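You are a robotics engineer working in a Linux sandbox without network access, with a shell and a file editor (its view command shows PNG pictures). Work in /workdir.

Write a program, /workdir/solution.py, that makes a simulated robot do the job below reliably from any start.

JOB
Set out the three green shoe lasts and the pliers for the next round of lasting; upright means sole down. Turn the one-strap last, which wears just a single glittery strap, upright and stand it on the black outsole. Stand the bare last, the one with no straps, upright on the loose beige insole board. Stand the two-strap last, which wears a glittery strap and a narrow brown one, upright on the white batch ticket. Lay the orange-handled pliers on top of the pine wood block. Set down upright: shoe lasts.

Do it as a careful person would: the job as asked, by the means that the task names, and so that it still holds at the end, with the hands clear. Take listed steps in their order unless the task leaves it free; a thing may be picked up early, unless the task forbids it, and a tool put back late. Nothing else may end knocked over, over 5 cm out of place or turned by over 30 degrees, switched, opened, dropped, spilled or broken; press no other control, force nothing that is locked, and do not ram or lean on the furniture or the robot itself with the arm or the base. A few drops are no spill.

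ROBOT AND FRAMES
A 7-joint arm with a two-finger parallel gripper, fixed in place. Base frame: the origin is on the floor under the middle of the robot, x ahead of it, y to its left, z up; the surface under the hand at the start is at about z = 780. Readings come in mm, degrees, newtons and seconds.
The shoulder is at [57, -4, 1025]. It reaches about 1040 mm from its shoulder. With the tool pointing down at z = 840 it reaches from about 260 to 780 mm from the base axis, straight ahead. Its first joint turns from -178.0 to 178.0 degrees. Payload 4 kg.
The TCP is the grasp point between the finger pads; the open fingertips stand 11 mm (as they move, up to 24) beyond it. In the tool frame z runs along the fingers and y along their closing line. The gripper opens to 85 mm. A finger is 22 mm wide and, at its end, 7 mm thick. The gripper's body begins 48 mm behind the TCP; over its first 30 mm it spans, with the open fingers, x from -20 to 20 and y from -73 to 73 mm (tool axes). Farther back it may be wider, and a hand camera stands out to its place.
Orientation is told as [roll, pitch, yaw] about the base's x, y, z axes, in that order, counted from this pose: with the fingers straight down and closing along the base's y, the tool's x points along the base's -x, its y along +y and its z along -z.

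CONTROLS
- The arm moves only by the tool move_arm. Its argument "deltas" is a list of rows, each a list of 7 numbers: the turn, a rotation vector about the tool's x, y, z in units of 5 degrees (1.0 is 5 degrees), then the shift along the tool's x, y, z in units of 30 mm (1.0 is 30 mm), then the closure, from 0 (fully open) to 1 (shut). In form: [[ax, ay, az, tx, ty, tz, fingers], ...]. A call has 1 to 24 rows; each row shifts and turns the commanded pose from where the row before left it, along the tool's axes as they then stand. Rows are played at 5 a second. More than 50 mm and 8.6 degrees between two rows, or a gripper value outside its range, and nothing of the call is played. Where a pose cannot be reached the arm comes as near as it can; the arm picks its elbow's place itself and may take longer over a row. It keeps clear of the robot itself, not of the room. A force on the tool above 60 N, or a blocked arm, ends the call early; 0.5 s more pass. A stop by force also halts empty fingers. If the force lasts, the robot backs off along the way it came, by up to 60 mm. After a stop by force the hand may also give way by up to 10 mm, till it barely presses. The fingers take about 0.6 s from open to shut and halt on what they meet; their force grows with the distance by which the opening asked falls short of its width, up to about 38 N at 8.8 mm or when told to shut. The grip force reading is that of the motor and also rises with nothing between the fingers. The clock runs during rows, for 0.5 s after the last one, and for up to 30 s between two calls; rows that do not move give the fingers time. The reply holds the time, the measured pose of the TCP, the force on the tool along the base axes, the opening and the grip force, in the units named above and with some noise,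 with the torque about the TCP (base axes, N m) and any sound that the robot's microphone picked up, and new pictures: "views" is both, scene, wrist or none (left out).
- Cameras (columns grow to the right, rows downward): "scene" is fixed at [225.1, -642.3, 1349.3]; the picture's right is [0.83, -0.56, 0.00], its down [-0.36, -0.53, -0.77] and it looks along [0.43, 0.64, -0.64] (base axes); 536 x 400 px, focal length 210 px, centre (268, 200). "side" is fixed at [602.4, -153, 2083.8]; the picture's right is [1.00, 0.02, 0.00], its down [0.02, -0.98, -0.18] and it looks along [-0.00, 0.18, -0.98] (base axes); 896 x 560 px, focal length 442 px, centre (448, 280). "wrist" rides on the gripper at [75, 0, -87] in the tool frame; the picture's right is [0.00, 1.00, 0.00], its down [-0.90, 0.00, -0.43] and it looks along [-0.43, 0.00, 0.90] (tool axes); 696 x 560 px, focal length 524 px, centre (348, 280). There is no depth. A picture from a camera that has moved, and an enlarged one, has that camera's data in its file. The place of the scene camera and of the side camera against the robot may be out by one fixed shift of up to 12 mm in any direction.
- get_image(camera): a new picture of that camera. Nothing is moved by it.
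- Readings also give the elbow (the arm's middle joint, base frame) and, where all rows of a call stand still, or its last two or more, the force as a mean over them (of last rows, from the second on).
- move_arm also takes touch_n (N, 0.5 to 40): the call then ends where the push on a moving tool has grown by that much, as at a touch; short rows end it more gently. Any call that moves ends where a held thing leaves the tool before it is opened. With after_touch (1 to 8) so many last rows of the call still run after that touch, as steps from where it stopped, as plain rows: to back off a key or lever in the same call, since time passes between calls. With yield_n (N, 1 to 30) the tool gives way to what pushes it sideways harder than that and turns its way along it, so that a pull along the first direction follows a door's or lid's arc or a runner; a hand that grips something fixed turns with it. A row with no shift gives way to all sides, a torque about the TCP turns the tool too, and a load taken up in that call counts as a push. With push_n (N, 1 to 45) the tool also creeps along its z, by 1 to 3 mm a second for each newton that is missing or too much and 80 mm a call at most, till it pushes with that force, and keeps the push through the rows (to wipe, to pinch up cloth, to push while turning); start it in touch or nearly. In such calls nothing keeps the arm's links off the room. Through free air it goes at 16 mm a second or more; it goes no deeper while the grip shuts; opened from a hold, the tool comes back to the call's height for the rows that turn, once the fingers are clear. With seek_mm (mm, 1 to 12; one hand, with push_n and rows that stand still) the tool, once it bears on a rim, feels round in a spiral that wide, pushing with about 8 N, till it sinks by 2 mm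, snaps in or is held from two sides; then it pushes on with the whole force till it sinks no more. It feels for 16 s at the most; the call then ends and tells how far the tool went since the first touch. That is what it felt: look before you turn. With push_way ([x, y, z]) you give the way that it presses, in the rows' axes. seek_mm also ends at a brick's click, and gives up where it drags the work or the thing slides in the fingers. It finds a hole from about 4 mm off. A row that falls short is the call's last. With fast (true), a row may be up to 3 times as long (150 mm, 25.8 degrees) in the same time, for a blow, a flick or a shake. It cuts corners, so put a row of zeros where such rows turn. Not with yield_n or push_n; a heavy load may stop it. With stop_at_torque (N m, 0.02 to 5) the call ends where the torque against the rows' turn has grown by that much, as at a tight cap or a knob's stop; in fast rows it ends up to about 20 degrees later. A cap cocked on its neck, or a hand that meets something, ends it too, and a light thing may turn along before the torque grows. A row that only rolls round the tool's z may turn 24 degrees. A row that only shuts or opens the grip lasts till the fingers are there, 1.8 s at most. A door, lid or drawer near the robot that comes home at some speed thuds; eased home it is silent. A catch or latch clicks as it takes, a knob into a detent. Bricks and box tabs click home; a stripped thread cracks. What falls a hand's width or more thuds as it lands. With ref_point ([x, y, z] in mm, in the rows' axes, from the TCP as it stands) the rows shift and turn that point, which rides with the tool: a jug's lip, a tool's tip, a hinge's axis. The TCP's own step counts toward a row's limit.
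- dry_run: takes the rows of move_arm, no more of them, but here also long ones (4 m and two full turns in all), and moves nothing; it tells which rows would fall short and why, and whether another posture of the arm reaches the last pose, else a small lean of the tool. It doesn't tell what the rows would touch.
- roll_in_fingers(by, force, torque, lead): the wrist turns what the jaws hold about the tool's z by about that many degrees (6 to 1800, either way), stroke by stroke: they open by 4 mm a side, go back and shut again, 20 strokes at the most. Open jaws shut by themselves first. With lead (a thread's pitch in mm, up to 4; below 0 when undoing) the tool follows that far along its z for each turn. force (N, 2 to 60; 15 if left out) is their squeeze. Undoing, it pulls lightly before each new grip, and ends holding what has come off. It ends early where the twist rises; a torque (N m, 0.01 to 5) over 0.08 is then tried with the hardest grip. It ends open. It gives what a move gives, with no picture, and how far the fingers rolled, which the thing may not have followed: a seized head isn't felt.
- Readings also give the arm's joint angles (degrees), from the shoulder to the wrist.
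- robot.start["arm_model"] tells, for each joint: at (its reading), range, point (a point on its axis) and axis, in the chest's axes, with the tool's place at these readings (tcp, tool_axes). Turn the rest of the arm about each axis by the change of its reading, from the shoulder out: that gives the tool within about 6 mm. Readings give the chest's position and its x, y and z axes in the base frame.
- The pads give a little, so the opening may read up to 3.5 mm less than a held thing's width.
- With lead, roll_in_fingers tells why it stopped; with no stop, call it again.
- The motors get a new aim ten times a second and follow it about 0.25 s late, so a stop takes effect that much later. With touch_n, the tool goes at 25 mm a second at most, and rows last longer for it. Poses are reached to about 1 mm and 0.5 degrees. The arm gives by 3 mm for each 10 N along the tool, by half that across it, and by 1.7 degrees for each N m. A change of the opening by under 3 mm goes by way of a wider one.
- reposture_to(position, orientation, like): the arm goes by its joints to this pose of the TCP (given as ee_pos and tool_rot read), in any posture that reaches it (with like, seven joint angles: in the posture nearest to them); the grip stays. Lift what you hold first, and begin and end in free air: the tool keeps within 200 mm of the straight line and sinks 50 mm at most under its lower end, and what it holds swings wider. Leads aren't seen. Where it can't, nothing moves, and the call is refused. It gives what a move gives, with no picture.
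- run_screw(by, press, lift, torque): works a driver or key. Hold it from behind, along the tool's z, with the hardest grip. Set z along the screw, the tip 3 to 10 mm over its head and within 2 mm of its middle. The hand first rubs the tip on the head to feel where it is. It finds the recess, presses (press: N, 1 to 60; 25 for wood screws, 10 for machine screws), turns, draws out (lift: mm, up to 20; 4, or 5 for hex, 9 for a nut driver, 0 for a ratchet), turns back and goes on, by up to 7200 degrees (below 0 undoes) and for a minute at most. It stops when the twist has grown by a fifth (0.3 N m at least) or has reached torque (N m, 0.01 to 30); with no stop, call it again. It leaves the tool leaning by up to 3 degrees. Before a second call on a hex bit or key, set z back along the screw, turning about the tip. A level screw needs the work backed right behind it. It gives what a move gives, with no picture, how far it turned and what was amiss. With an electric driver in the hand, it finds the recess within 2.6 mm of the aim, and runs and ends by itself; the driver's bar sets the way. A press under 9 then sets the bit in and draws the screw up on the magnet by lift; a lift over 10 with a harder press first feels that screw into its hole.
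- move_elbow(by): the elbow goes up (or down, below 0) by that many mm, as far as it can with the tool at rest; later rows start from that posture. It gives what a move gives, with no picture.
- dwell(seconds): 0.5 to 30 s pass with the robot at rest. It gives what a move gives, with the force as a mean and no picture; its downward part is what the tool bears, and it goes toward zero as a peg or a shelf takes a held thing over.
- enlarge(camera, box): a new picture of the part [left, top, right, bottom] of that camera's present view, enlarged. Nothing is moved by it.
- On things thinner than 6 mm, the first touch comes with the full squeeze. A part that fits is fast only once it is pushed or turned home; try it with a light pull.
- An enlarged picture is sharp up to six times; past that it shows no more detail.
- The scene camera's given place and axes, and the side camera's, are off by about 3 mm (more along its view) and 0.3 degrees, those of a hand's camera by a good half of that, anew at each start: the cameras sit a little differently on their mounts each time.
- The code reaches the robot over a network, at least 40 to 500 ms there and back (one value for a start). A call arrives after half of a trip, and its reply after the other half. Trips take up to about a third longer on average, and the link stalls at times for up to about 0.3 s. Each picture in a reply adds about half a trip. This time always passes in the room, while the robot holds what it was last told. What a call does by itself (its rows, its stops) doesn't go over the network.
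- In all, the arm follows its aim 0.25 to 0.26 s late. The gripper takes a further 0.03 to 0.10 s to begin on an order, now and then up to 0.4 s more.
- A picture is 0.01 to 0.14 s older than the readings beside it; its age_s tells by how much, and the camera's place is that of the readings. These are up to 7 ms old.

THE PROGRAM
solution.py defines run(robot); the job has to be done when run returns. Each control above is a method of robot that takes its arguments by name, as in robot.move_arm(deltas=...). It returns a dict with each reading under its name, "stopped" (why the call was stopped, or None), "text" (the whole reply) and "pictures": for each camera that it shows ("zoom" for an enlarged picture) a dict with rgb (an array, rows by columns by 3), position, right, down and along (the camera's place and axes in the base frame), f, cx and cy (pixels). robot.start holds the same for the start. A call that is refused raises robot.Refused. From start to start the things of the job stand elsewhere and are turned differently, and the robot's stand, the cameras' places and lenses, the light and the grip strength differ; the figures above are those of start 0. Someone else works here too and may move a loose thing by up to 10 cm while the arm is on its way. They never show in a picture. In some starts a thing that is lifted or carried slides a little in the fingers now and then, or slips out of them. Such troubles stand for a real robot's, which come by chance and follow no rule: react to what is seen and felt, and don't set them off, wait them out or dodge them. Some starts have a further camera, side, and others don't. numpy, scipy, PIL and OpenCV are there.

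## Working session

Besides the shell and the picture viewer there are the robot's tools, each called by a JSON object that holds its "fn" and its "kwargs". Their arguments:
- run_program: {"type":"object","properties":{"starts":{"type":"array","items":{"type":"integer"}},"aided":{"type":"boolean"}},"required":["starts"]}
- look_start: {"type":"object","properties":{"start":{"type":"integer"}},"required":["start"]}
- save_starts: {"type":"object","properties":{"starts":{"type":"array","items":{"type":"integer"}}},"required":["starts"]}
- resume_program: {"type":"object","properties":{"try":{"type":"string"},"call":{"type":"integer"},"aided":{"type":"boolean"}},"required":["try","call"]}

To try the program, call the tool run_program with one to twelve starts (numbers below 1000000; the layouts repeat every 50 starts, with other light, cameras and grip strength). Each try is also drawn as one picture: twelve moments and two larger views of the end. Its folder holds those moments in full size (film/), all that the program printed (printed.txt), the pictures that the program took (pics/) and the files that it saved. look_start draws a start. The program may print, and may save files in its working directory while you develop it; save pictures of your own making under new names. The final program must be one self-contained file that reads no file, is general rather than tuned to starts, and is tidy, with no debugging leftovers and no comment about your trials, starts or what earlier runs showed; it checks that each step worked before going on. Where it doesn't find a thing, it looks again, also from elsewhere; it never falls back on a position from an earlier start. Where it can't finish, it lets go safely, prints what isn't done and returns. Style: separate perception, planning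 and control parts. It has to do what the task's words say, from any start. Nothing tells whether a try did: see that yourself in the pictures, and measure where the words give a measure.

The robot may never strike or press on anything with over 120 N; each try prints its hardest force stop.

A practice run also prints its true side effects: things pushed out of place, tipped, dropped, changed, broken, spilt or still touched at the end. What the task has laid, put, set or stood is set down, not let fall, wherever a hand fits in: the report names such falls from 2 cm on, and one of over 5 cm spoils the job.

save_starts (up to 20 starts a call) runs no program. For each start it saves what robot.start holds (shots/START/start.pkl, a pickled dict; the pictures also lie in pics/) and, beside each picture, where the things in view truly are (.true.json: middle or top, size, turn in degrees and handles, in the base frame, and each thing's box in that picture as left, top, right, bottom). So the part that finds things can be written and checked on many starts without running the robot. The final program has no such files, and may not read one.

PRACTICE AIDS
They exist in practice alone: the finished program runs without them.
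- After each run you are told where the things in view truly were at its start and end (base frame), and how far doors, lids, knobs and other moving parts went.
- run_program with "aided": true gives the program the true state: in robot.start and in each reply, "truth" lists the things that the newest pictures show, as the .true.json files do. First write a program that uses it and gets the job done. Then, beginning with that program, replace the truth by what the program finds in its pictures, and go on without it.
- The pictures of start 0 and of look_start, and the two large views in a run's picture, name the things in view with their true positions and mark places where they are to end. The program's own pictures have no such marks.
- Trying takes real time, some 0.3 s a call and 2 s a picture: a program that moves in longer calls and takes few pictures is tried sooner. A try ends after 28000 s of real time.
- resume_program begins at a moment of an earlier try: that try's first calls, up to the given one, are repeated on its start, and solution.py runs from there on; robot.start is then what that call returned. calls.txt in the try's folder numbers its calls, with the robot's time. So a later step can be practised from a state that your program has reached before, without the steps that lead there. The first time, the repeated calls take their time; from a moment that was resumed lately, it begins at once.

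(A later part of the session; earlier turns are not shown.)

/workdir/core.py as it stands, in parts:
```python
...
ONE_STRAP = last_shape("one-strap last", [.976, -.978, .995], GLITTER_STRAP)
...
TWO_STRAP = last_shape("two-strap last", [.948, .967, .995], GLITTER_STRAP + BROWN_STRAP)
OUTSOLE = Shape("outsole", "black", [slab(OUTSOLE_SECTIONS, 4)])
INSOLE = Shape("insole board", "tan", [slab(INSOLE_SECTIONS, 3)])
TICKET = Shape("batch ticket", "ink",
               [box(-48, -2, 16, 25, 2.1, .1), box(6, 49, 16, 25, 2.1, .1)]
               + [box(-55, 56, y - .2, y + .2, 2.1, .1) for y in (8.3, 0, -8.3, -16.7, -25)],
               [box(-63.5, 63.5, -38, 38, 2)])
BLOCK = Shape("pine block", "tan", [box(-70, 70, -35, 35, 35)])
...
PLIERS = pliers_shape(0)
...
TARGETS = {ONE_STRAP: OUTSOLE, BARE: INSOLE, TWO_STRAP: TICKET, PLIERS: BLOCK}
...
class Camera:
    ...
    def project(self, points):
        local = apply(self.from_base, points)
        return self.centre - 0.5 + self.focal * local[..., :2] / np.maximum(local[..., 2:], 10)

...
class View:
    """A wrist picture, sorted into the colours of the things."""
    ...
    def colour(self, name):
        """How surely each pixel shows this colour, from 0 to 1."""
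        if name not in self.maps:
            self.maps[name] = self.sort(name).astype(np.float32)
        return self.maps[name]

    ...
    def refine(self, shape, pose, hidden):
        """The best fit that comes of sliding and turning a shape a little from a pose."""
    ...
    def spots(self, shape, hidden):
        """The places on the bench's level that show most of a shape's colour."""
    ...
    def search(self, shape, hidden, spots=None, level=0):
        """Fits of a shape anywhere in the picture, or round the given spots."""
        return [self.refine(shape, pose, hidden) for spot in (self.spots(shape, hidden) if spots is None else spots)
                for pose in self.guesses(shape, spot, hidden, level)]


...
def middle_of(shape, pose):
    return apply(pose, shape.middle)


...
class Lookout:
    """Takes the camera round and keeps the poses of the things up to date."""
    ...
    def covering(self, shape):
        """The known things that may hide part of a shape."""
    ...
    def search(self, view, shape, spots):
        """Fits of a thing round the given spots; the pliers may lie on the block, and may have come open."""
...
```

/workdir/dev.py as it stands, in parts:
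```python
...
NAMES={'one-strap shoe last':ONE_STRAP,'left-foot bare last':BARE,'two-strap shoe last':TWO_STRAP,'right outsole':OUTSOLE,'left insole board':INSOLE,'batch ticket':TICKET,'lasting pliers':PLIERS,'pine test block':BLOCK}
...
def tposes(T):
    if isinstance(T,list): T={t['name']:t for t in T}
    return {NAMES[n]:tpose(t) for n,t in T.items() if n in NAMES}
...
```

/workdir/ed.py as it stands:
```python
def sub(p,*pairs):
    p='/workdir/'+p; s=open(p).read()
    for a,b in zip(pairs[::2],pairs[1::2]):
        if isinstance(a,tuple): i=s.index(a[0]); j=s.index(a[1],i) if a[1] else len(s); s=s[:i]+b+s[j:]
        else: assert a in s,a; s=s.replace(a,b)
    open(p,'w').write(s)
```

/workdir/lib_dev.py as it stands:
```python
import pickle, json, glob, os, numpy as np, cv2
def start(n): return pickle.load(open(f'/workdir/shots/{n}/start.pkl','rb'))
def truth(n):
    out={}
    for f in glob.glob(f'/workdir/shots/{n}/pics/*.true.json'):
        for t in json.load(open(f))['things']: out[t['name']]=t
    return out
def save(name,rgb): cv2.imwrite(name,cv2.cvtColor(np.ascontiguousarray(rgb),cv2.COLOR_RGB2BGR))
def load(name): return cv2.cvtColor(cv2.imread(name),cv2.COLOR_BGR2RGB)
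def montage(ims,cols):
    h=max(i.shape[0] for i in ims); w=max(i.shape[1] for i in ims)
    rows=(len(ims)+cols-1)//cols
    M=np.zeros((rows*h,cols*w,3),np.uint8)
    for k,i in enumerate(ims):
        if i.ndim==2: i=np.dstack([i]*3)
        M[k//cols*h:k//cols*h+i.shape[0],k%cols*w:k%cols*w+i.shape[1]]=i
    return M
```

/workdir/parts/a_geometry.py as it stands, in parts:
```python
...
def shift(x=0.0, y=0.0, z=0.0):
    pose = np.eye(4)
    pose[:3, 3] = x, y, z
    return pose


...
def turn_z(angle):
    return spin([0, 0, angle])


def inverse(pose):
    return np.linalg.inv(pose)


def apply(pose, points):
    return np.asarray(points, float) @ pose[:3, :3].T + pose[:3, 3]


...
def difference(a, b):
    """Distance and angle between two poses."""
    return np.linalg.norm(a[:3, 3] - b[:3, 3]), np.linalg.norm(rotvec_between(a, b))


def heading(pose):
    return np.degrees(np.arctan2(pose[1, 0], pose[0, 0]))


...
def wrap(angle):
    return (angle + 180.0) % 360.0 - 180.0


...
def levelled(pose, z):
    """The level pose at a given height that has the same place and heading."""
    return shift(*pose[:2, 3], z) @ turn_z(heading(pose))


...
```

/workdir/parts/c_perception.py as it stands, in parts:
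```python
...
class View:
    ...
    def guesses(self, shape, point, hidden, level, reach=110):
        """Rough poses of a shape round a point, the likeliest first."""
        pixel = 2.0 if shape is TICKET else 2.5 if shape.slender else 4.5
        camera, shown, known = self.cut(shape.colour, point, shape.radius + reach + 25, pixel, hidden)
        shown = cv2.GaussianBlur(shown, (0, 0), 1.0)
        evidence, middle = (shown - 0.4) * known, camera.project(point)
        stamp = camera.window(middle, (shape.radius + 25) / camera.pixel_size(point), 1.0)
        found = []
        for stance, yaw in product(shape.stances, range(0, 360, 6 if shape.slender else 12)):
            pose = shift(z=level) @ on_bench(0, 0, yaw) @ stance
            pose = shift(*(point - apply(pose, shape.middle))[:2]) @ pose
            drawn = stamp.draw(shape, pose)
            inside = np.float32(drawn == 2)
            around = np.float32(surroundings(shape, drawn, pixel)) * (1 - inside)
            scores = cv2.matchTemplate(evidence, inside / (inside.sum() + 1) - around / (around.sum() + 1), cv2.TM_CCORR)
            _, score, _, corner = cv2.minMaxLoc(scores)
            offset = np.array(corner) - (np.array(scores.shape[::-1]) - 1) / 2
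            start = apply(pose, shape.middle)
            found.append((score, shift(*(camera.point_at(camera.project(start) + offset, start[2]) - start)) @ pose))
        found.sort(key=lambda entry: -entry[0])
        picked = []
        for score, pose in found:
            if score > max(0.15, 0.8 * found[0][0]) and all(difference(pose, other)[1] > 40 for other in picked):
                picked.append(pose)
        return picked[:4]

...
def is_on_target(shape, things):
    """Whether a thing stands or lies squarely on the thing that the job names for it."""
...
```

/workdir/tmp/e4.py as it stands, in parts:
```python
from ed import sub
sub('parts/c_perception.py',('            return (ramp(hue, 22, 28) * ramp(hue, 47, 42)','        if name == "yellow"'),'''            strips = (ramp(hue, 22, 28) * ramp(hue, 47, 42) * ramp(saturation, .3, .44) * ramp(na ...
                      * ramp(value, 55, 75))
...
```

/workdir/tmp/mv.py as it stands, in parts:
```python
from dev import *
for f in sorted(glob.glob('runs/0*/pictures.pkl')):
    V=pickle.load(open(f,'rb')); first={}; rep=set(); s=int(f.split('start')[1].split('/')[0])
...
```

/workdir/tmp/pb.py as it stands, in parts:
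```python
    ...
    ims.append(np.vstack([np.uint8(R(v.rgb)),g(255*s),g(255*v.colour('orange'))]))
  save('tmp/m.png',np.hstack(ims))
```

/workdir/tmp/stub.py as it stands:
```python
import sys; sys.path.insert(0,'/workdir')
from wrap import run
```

{"fn": "run_program", "kwargs": {"starts": [50,25,27,29]}}

```text
start 50: the program ran to its end; ended at 328 s after 126 calls; force stops 0; side effects: none; picture: runs/035_start50/film.png
truly, at the start (base frame, mm): one-strap shoe last middle [842.0, -93.0, 812.0], turned -161.0 degrees; right outsole middle [405.0, 1.0, 782.0], turned 78.0 degrees; left-foot bare last middle [786.0, 372.0, 830.0], turned 70.0 degrees; left insole board middle [421.0, 666.0, 804.0], turned 111.0 degrees; two-strap shoe last middle [743.0, 76.0, 832.0], turned -3.0 degrees; batch ticket middle [560.0, -137.0, 781.0], turned -125.0 degrees; lasting pliers middle [437.0, -422.0, 787.0], turned -6.0 degrees; pine test block middle [756.0, -453.0, 797.0], turned 13.0 degrees; pliers handle middle [435.0, -407.0, 786.0], turned to 1.5 degrees (shut 0.0, open 32.0); air stapler middle [507.0, -606.0, 801.0], turned 99.0 degrees; air coupler middle [392.0, -629.0, 800.0], turned 99.0 degrees; stapler trigger middle [536.0, -607.0, 800.0], turned to -0.0 degrees (shut 0.0, open 24.0)
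truly, at the end (base frame, mm): one-strap shoe last middle [403.0, 2.0, 836.0], turned 78.0 degrees; right outsole middle [405.0, 1.0, 782.0], turned 78.0 degrees; left-foot bare last middle [424.0, 669.0, 834.0], turned 110.0 degrees; left insole board middle [420.0, 669.0, 804.0], turned 111.0 degrees; two-strap shoe last middle [558.0, -139.0, 833.0], turned -125.0 degrees; batch ticket middle [560.0, -137.0, 781.0], turned -125.0 degrees; lasting pliers middle [749.0, -447.0, 822.0], turned 163.0 degrees; pine test block middle [756.0, -453.0, 797.0], turned 13.0 degrees; pliers handle middle [748.0, -461.0, 821.0], turned to 0.0 degrees (shut 0.0, open 32.0); air stapler middle [507.0, -606.0, 801.0], turned 99.0 degrees; stapler trigger middle [536.0, -607.0, 800.0], turned to -0.0 degrees (shut 0.0, open 24.0); safety foot middle [612.0, -628.0, 796.0], slid to -0.0 (shut 0.0, open 5.0); magazine cover middle [495.0, -677.0, 799.0], slid to 0.0 (shut 0.0, open 105.0); air coupler middle [392.0, -629.0, 800.0], turned 99.0 degrees
truly, parts that move: pliers handle turns from 0 (shut) to 32 (open) degrees: 1.5 at the start, -0 to 1.5 on the way, 0 at the end; stapler trigger turns from 0 (shut) to 24 (open) degrees: -0 at the start, -0 to -0 on the way, -0 at the end; power switch turns from 0 (shut) to 90 (open) degrees: 90 at the start, 90 to 90 on the way, 90 at the end; direction switch turns from 0 (shut) to 90 (open) degrees: 0 at the start, 0 to 0 on the way, 0 at the end; magazine cover slides from 0 (shut) to 105 (open) mm: 0 at the start, 0 to 0 on the way, 0 at the end; safety foot slides from 0 (shut) to 5 (open) mm: -0 at the start, -0 to -0 on the way, -0 at the end; staple carton flap turns from 0 (shut) to 88 (open) degrees: 86 at the start,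 86 to 86 on the way, 86 at the end
Done: the three lasts and the pliers are set out.

start 25: the program ran to its end; ended at 283 s after 120 calls; force stops 0; side effects: none; picture: runs/035_start25/film.png
truly, at the start (base frame, mm): one-strap shoe last middle [696.0, 424.0, 812.0], turned -116.0 degrees; right outsole middle [373.0, 117.0, 782.0], turned -45.0 degrees; left-foot bare last middle [216.0, 735.0, 830.0], turned 155.0 degrees; left insole board middle [5.0, 591.0, 804.0], turned 152.0 degrees; two-strap shoe last middle [451.0, 557.0, 832.0], turned -29.0 degrees; batch ticket middle [455.0, 224.0, 781.0], turned -84.0 degrees; lasting pliers middle [668.0, 53.0, 787.0], turned -64.0 degrees; pine test block middle [751.0, 194.0, 797.0], turned 56.0 degrees
truly, at the end (base frame, mm): one-strap shoe last middle [375.0, 119.0, 836.0], turned -44.0 degrees; right outsole middle [373.0, 117.0, 782.0], turned -45.0 degrees; left-foot bare last middle [4.0, 591.0, 834.0], turned 151.0 degrees; left insole board middle [5.0, 591.0, 804.0], turned 152.0 degrees; two-strap shoe last middle [449.0, 239.0, 834.0], turned 111.0 degrees; batch ticket middle [456.0, 224.0, 781.0], turned -84.0 degrees; lasting pliers middle [741.0, 187.0, 822.0], turned -123.0 degrees; pine test block middle [751.0, 194.0, 797.0], turned 56.0 degrees; pliers handle middle [754.0, 183.0, 821.0], turned to -0.0 degrees (shut 0.0, open 32.0); air stapler middle [823.0, -176.0, 801.0], turned 144.0 degrees
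truly, parts that move: pliers handle turns from 0 (shut) to 32 (open) degrees: 1.5 at the start, -0 to 1.5 on the way, -0 at the end; stapler trigger turns from 0 (shut) to 24 (open) degrees: -0 at the start, -0 to -0 on the way, -0 at the end; safety foot slides from 0 (shut) to 5 (open) mm: -0 at the start, -0 to -0 on the way, -0 at the end; magazine cover slides from 0 (shut) to 105 (open) mm: 0 at the start, 0 to 0 on the way, 0 at the end
Done: the three lasts and the pliers are set out.

start 27: the program ran to its end; ended at 357 s after 133 calls; force stops 0; side effects: none; picture: runs/035_start27/film.png
truly, at the start (base frame, mm): one-strap shoe last middle [766.0, 353.0, 812.0], turned -116.0 degrees; right outsole middle [372.0, 107.0, 782.0], turned -46.0 degrees; left-foot bare last middle [379.0, 643.0, 830.0], turned 163.0 degrees; left insole board middle [132.0, 454.0, 804.0], turned -150.0 degrees; two-strap shoe last middle [578.0, 403.0, 832.0], turned 42.0 degrees; batch ticket middle [555.0, 168.0, 781.0], turned 107.0 degrees; lasting pliers middle [692.0, -30.0, 787.0], turned 24.0 degrees; pine test block middle [801.0, 137.0, 797.0], turned -160.0 degrees; pliers handle middle [683.0, -19.0, 786.0], turned to 1.5 degrees (shut 0.0, open 32.0)
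truly, at the end (base frame, mm): one-strap shoe last middle [374.0, 108.0, 836.0], turned -46.0 degrees; right outsole middle [372.0, 107.0, 782.0], turned -46.0 degrees; left-foot bare last middle [131.0, 455.0, 834.0], turned -151.0 degrees; left insole board middle [132.0, 453.0, 804.0], turned -150.0 degrees; two-strap shoe last middle [553.0, 180.0, 833.0], turned 107.0 degrees; batch ticket middle [555.0, 169.0, 781.0], turned 107.0 degrees; lasting pliers middle [793.0, 137.0, 822.0], turned -159.0 degrees; pine test block middle [801.0, 137.0, 797.0], turned -160.0 degrees; pliers handle middle [801.0, 126.0, 821.0], turned to 0.0 degrees (shut 0.0, open 32.0)
truly, parts that move: pliers handle turns from 0 (shut) to 32 (open) degrees: 1.5 at the start, -0 to 1.5 on the way, 0 at the end; safety foot slides from 0 (shut) to 5 (open) mm: -0 at the start, -0 to -0 on the way, -0 at the end; magazine cover slides from 0 (shut) to 105 (open) mm: 0 at the start, 0 to 0 on the way, 0 at the end; stand pin turns from 0 (shut) to 360 (open) degrees: 0 at the start, 0 to 0 on the way, 0 at the end
Done: the three lasts and the pliers are set out.

start 29: the program ran to its end; ended at 317 s after 127 calls; force stops 0; side effects: none; picture: runs/035_start29/film.png
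truly, at the start (base frame, mm): one-strap shoe last middle [696.0, 424.0, 812.0], turned -116.0 degrees; right outsole middle [356.0, 197.0, 782.0], turned 51.0 degrees; left-foot bare last middle [227.0, 759.0, 830.0], turned 91.0 degrees; left insole board middle [198.0, 415.0, 804.0], turned -11.0 degrees; two-strap shoe last middle [456.0, 503.0, 832.0], turned 59.0 degrees; batch ticket middle [549.0, 208.0, 781.0], turned -45.0 degrees; lasting pliers middle [509.0, 24.0, 787.0], turned 19.0 degrees; pine test block middle [739.0, 141.0, 797.0], turned 5.0 degrees; pliers handle middle [500.0, 37.0, 786.0], turned to 1.5 degrees (shut 0.0, open 32.0); air stapler middle [823.0, -176.0, 801.0], turned 144.0 degrees; stapler trigger middle [844.0, -156.0, 800.0], turned to -0.0 degrees (shut 0.0, open 24.0); magazine cover middle [864.0, -235.0, 799.0], slid to 0.0 (shut 0.0, open 105.0)
truly, at the end (base frame, mm): one-strap shoe last middle [354.0, 197.0, 836.0], turned 51.0 degrees; right outsole middle [356.0, 197.0, 782.0], turned 51.0 degrees; left-foot bare last middle [197.0, 414.0, 834.0], turned -11.0 degrees; left insole board middle [198.0, 415.0, 804.0], turned -11.0 degrees; two-strap shoe last middle [556.0, 203.0, 833.0], turned -45.0 degrees; batch ticket middle [549.0, 208.0, 781.0], turned -45.0 degrees; lasting pliers middle [725.0, 135.0, 822.0], turned -145.0 degrees; pine test block middle [739.0, 141.0, 797.0], turned 5.0 degrees; pliers handle middle [735.0, 126.0, 821.0], turned to 0.0 degrees (shut 0.0, open 32.0); air stapler middle [823.0, -176.0, 801.0], turned 144.0 degrees
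truly, parts that move: pliers handle turns from 0 (shut) to 32 (open) degrees: 1.5 at the start, -0 to 1.5 on the way, 0 at the end; stapler trigger turns from 0 (shut) to 24 (open) degrees: -0 at the start, -0 to -0 on the way, -0 at the end; magazine cover slides from 0 (shut) to 105 (open) mm: 0 at the start, 0 to 0 on the way, 0 at the end; stand pin turns from 0 (shut) to 360 (open) degrees: 0 at the start, 0 to 0 on the way, 0 at the end; stand wing screw turns from 0 (shut) to 180 (open) degrees: 0 at the start, 0 to 0 on the way, 0 at the end
Done: the three lasts and the pliers are set out.
```

View /workdir/runs/035_start29/film.png

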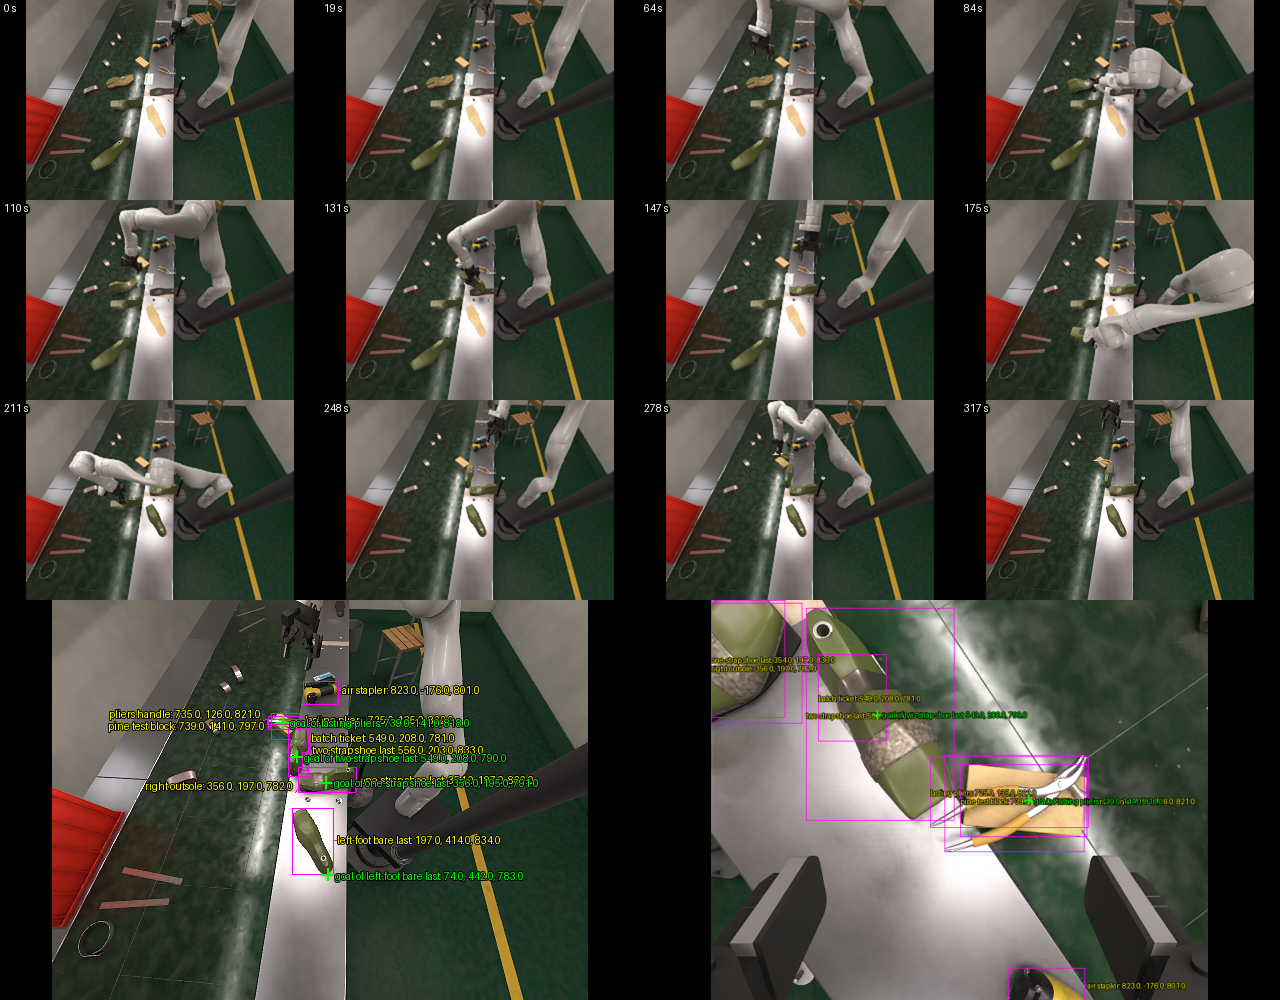

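```bash
cd /workdir; cp solution.py tmp/solution_v1.py; cp tmp/stub.py solution.py; cat dev.py | head -60; for d in runs/034*; do echo $d; grep -e 'two-strap last moves' -e 'one-strap last moves' $d/log.txt; done
```

```text
import sys; sys.path.insert(0,'/workdir')
from core import *
from lib_dev import start,truth,save,load,montage,pickle,glob,json,os
np.set_printoptions(precision=1,suppress=True,linewidth=170)
NAMES={'one-strap shoe last':ONE_STRAP,'left-foot bare last':BARE,'two-strap shoe last':TWO_STRAP,'right outsole':OUTSOLE,'left insole board':INSOLE,'batch ticket':TICKET,'lasting pliers':PLIERS,'pine test block':BLOCK}
def tpose(t):
    sh=NAMES[t['name']]; c=np.array(t['centre'],float)
    st=sh.stances[1] if t['tilt']>60 and sh in LASTS else np.eye(4)
    R=turn_z(t['yaw'])@st; mid=apply(R,[0,0,t['size'][2]/2])
    P=shift(*(c-mid))@R
    if t['tilt']>60 or abs(P[2,3]-780)<1.6: P[2,3]=780+st[2,3]
    return P
def tposes(T):
    if isinstance(T,list): T={t['name']:t for t in T}
    return {NAMES[n]:tpose(t) for n,t in T.items() if n in NAMES}
def views(pat='runs/0*/views.pkl'):
    for f in sorted(glob.glob('/workdir/'+pat)):
        log,T=pickle.load(open(f,'rb')); yield f.split('/')[-2],log,T
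def proj(pic,P):
    d=np.asarray(P,float)-pic['position']; z=d@pic['along']
    return np.stack([pic['cx']+pic['f']*(d@pic['right'])/z,pic['cy']+pic['f']*(d@pic['down'])/z],-1)-.5
runs/034_start1000
 65 196 set_out one-strap last moves 3 ====== (11s)
119 335 set_out two-strap last moves 1 ====== (6s)
162 468 set_out one-strap last moves 0 ====== 
167 483 set_out two-strap last moves 0 ====== 
runs/034_start1025
 48 138 set_out one-strap last moves 2 ====== (6s)
105 265 set_out two-strap last moves 1 ====== (5s)
140 340 set_out one-strap last moves 0 ====== 
144 354 set_out two-strap last moves 0 ====== 
runs/034_start1027
 57 179 set_out one-strap last moves 2 ====== (14s)
111 308 set_out two-strap last moves 1 ====== 
150 417 set_out one-strap last moves 0 ====== 
155 430 set_out two-strap last moves 0 ====== 
runs/034_start1029
 54 153 set_out one-strap last moves 2 ====== (6s)
 96 249 set_out two-strap last moves 1 ====== 
121 309 set_out one-strap last moves 0 ====== 
125 319 set_out two-strap last moves 0 ====== 
```

```bash
cd /workdir; cat > tmp/w2.py <<'EOF'
# usage: run:n:colour ... : picture + colour map
from dev import *
ims=[]
for a in sys.argv[1:]:
    r,n,col=(a.split(':')+[None])[:3]
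    d=glob.glob('runs/'+r)[0]; V=pickle.load(open(d+'/pictures.pkl','rb'))
    g=[]; [View(v[1]['wrist'],v[3],g) for v in V[:8]]
    n,pics,T,gap=min(V,key=lambda v:abs(v[0]-int(n))); v=View(pics['wrist'],gap,g)
    im=np.uint8(np.clip(255*(v.rgb/255)**.8,0,255)); cv2.putText(im,str(n),(5,30),0,1,(255,255,0),2); ims.append(im)
    if col: ims.append(np.uint8(255*v.colour(col)*v.clear+60*~v.clear))
save('tmp/m.png',montage([cv2.resize(i,(400,322),interpolation=cv2.INTER_AREA) for i in ims],min(4,len(ims))))
EOF
./py tmp/w2.py 034_start1000:119:ink 034_start1025:105:ink 034_start1027:111:ink 034_start1029:96:ink 034_start1027:57:black 034_start1025:48:black
```

```text
(no output)
```

View /workdir/tmp/m.png

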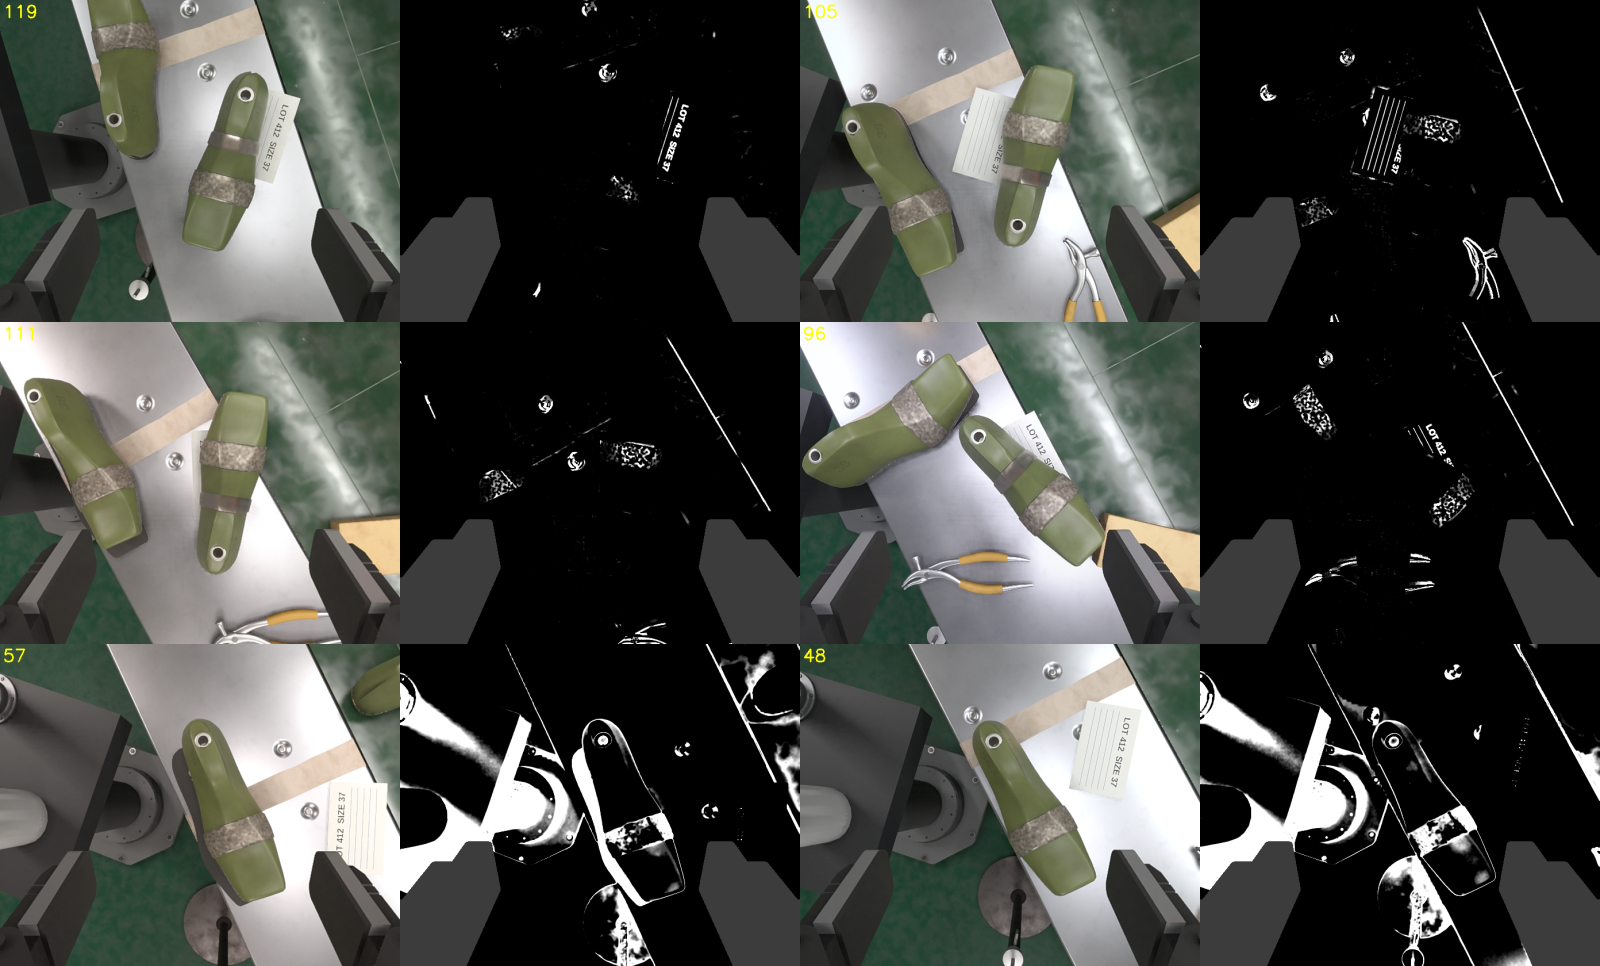

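```bash
cd /workdir; cat > tmp/t1.py <<'EOF'
from dev import *
for r,n,sh in [('034_start1000',119,TWO_STRAP),('034_start1025',105,TWO_STRAP),('034_start1029',96,TWO_STRAP),('034_start1027',57,ONE_STRAP)]:
    V=pickle.load(open('runs/'+r+'/pictures.pkl','rb')); g=[]; [View(v[1]['wrist'],v[3],g) for v in V[:8]]
    T={}
    for v in V:
        if v[0]<=n: T.update(tposes(v[2]))
    n,pics,_,gap=min(V,key=lambda v:abs(v[0]-n)); v=View(pics['wrist'],gap,g); tg=TARGETS[sh]
    L=Lookout(None,None); L.things=dict(T); L.things[sh]=v.refine(sh,T[sh],{}).pose; L.things[tg]=levelled(L.things[sh],780)
    hid=L.covering(tg); f=v.refine(tg,T[tg],hid); print(r,'true: %.2f %.2f'%(f.agreement,f.seen),difference(f.pose,T[tg]))
    for f in L.search(v,tg,[middle_of(tg,L.things[tg])]): print('   %.2f %.2f'%(f.agreement,f.seen),np.round(difference(f.pose,T[tg])))
    print('  spots',[np.round(s-T[tg][:3,3]) for s in v.spots(tg,hid)])
EOF
./py tmp/t1.py
```

```text
034_start1000 true: 0.61 0.64 (np.float64(3.3640780221645867), np.float64(0.0062877467230619015))
  spots [array([ 23., -10.,   1.])]
034_start1025 true: 0.63 0.70 (np.float64(1.953091719201291), np.float64(0.132894884902263))
  spots [array([-12.,  -2.,   1.])]
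034_start1029 true: 0.58 0.38 (np.float64(0.26352840618381496), np.float64(0.8652428218711906))
  spots []
034_start1027 true: 0.89 0.19 (np.float64(1.525574089229835), np.float64(0.03482423502289331))
   0.16 0.74 [ 78. 117.]
  spots [array([  65., -145.,    2.])]
```

```bash
cd /workdir; cat > tmp/td.py <<'EOF'
# dataset for the covered-target check
from dev import *
rng=np.random.default_rng(0); D=[]
for f in sorted(glob.glob('runs/02[4-7]*/pictures.pkl')+glob.glob('runs/03[3-4]*/pictures.pkl')):
    V=pickle.load(open(f,'rb')); g=[]; T={}; seen=set()
    for n,pics,tr,gap in V:
        if not tr: continue
        v=View(pics['wrist'],gap,g); T.update(tposes(tr))
        if v.camera.place[2]<1080 or v.camera.place[2]>1260 or gap<80: continue
        for sh,tg in TARGETS.items():
            if sh not in T or tg not in T: continue
            c=v.camera.project(middle_of(tg,T[tg]))
            if abs(c[0]-348)>70 or abs(c[1]-235)>80: continue
            d=difference(T[sh],T[tg])[0]; kind='on' if d<110 else 'free'
            if (kind,sh) in seen and kind=='free': continue
            seen.add((kind,sh)); p=dict(pics['wrist'])
            D.append(dict(run=f.split('/')[1],n=n,kind=kind,sh=sh.name,pic=p,gap=gap,g=list(g),T={s.name:P for s,P in T.items()}))
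pickle.dump(D,open('tmp/td.pkl','wb'))
from collections import Counter
print(Counter((d['kind'],d['sh']) for d in D))
EOF
./py tmp/td.py
```

```text
Counter({('on', 'pliers'): 52, ('on', 'bare last'): 48, ('on', 'one-strap last'): 43, ('on', 'two-strap last'): 40, ('free', 'pliers'): 21, ('free', 'one-strap last'): 21, ('free', 'bare last'): 21, ('free', 'two-strap last'): 21})
```

```bash
cd /workdir; cat > tmp/e.py <<'EOF'
from ed import sub
sub('parts/c_perception.py',
'''        found = []
        for stance, yaw in product(shape.stances''','''
        def mean_evidence(mask):
            """For each place of a mask; a thing that others are set on is judged by what is in sight of it."""
            mask = mask / (mask.sum() + 1)
            in_sight = cv2.matchTemplate(known, mask, cv2.TM_CCORR) if shape in TARGETS.values() else 1
            return cv2.matchTemplate(evidence, mask, cv2.TM_CCORR) / (0.15 + 0.85 * in_sight)

        found = []
        for stance, yaw in product(shape.stances''',
'''            scores = cv2.matchTemplate(evidence, inside / (inside.sum() + 1) - around / (around.sum() + 1), cv2.TM_CCORR)
''','''            scores = mean_evidence(inside) - mean_evidence(around)
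''')
EOF
PYTHONPATH=. python tmp/e.py; ./py tmp/t1.py
cat > tmp/te.py <<'EOF'
from dev import *
from multiprocessing import Pool
cv2.setNumThreads(1)
S={s.name:s for s in NAMES.values()}
D=pickle.load(open('tmp/td.pkl','rb'))
def one(a):
    i,k=a; d=D[i]; rng=np.random.default_rng(i*10+k); sh=S[d['sh']]; tg=TARGETS[sh]; T={S[n]:P for n,P in d['T'].items()}
    v=View(d['pic'],d['gap'],list(d['g'])); L=Lookout(None,None); L.things=dict(T); true=T[tg]
    if d['kind']=='on':
        L.things[sh]=v.refine(sh,T[sh],L.covering(sh)).pose
        if not is_on_target(sh,T): L.things[tg]=levelled(L.things[sh],780)
    else:
        P=shift(*apply(turn_z(rng.uniform(0,360)),[rng.uniform(20,100),0,0]))@true@turn_z(rng.uniform(-15,15)); L.things[tg]=P; L.things[sh]=P@shift(z=35 if sh is PLIERS else 3)
    off=(inverse(true)@L.things[sh])[:2,3]; ok=is_on_target(sh,{sh:L.things[sh],tg:true})
    hid=L.covering(tg); fits=L.search(v,tg,[middle_of(tg,L.things[tg])])+[v.refine(tg,L.things[tg],hid)]
    return d['run'],d['n'],d['kind'],tg.name,off,ok,[(f.agreement,f.seen,difference(f.pose,true)[0],abs(wrap(2*heading(inverse(true)@f.pose))/2) if tg is BLOCK else difference(f.pose,true)[1],is_on_target(sh,{sh:L.things[sh],tg:f.pose})) for f in fits]
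jobs=[(i,k) for i,d in enumerate(D) for k in range(1 if d['kind']=='on' else 2) if d['sh'][:3] in sys.argv[1]]
with Pool(2) as p: R=p.map(one,jobs)
pickle.dump(R,open('tmp/te.pkl','wb'))
EOF
time ./py tmp/te.py onetwobarpli
```

```text
034_start1000 true: 0.61 0.64 (np.float64(3.3640780221645867), np.float64(0.0062877467230619015))
   0.01 0.00 [136. 175.]
   0.60 0.64 [3. 0.]
  spots [array([ 23., -10.,   1.])]
034_start1025 true: 0.63 0.70 (np.float64(1.953091719201291), np.float64(0.132894884902263))
   0.00 0.00 [103.   9.]
   0.00 0.00 [ 92. 178.]
  spots [array([-12.,  -2.,   1.])]
034_start1029 true: 0.58 0.38 (np.float64(0.26352840618381496), np.float64(0.8652428218711906))
   0.00 0.00 [112. 153.]
   0.00 0.00 [44. 15.]
  spots []
034_start1027 true: 0.89 0.19 (np.float64(1.525574089229835), np.float64(0.03482423502289331))
   0.32 0.22 [  1. 170.]
   0.90 0.19 [1. 0.]
   0.17 0.74 [ 77. 120.]
  spots [array([  65., -145.,    2.])]
real	2m7.201s
user	3m59.124s
sys	0m8.027s
```

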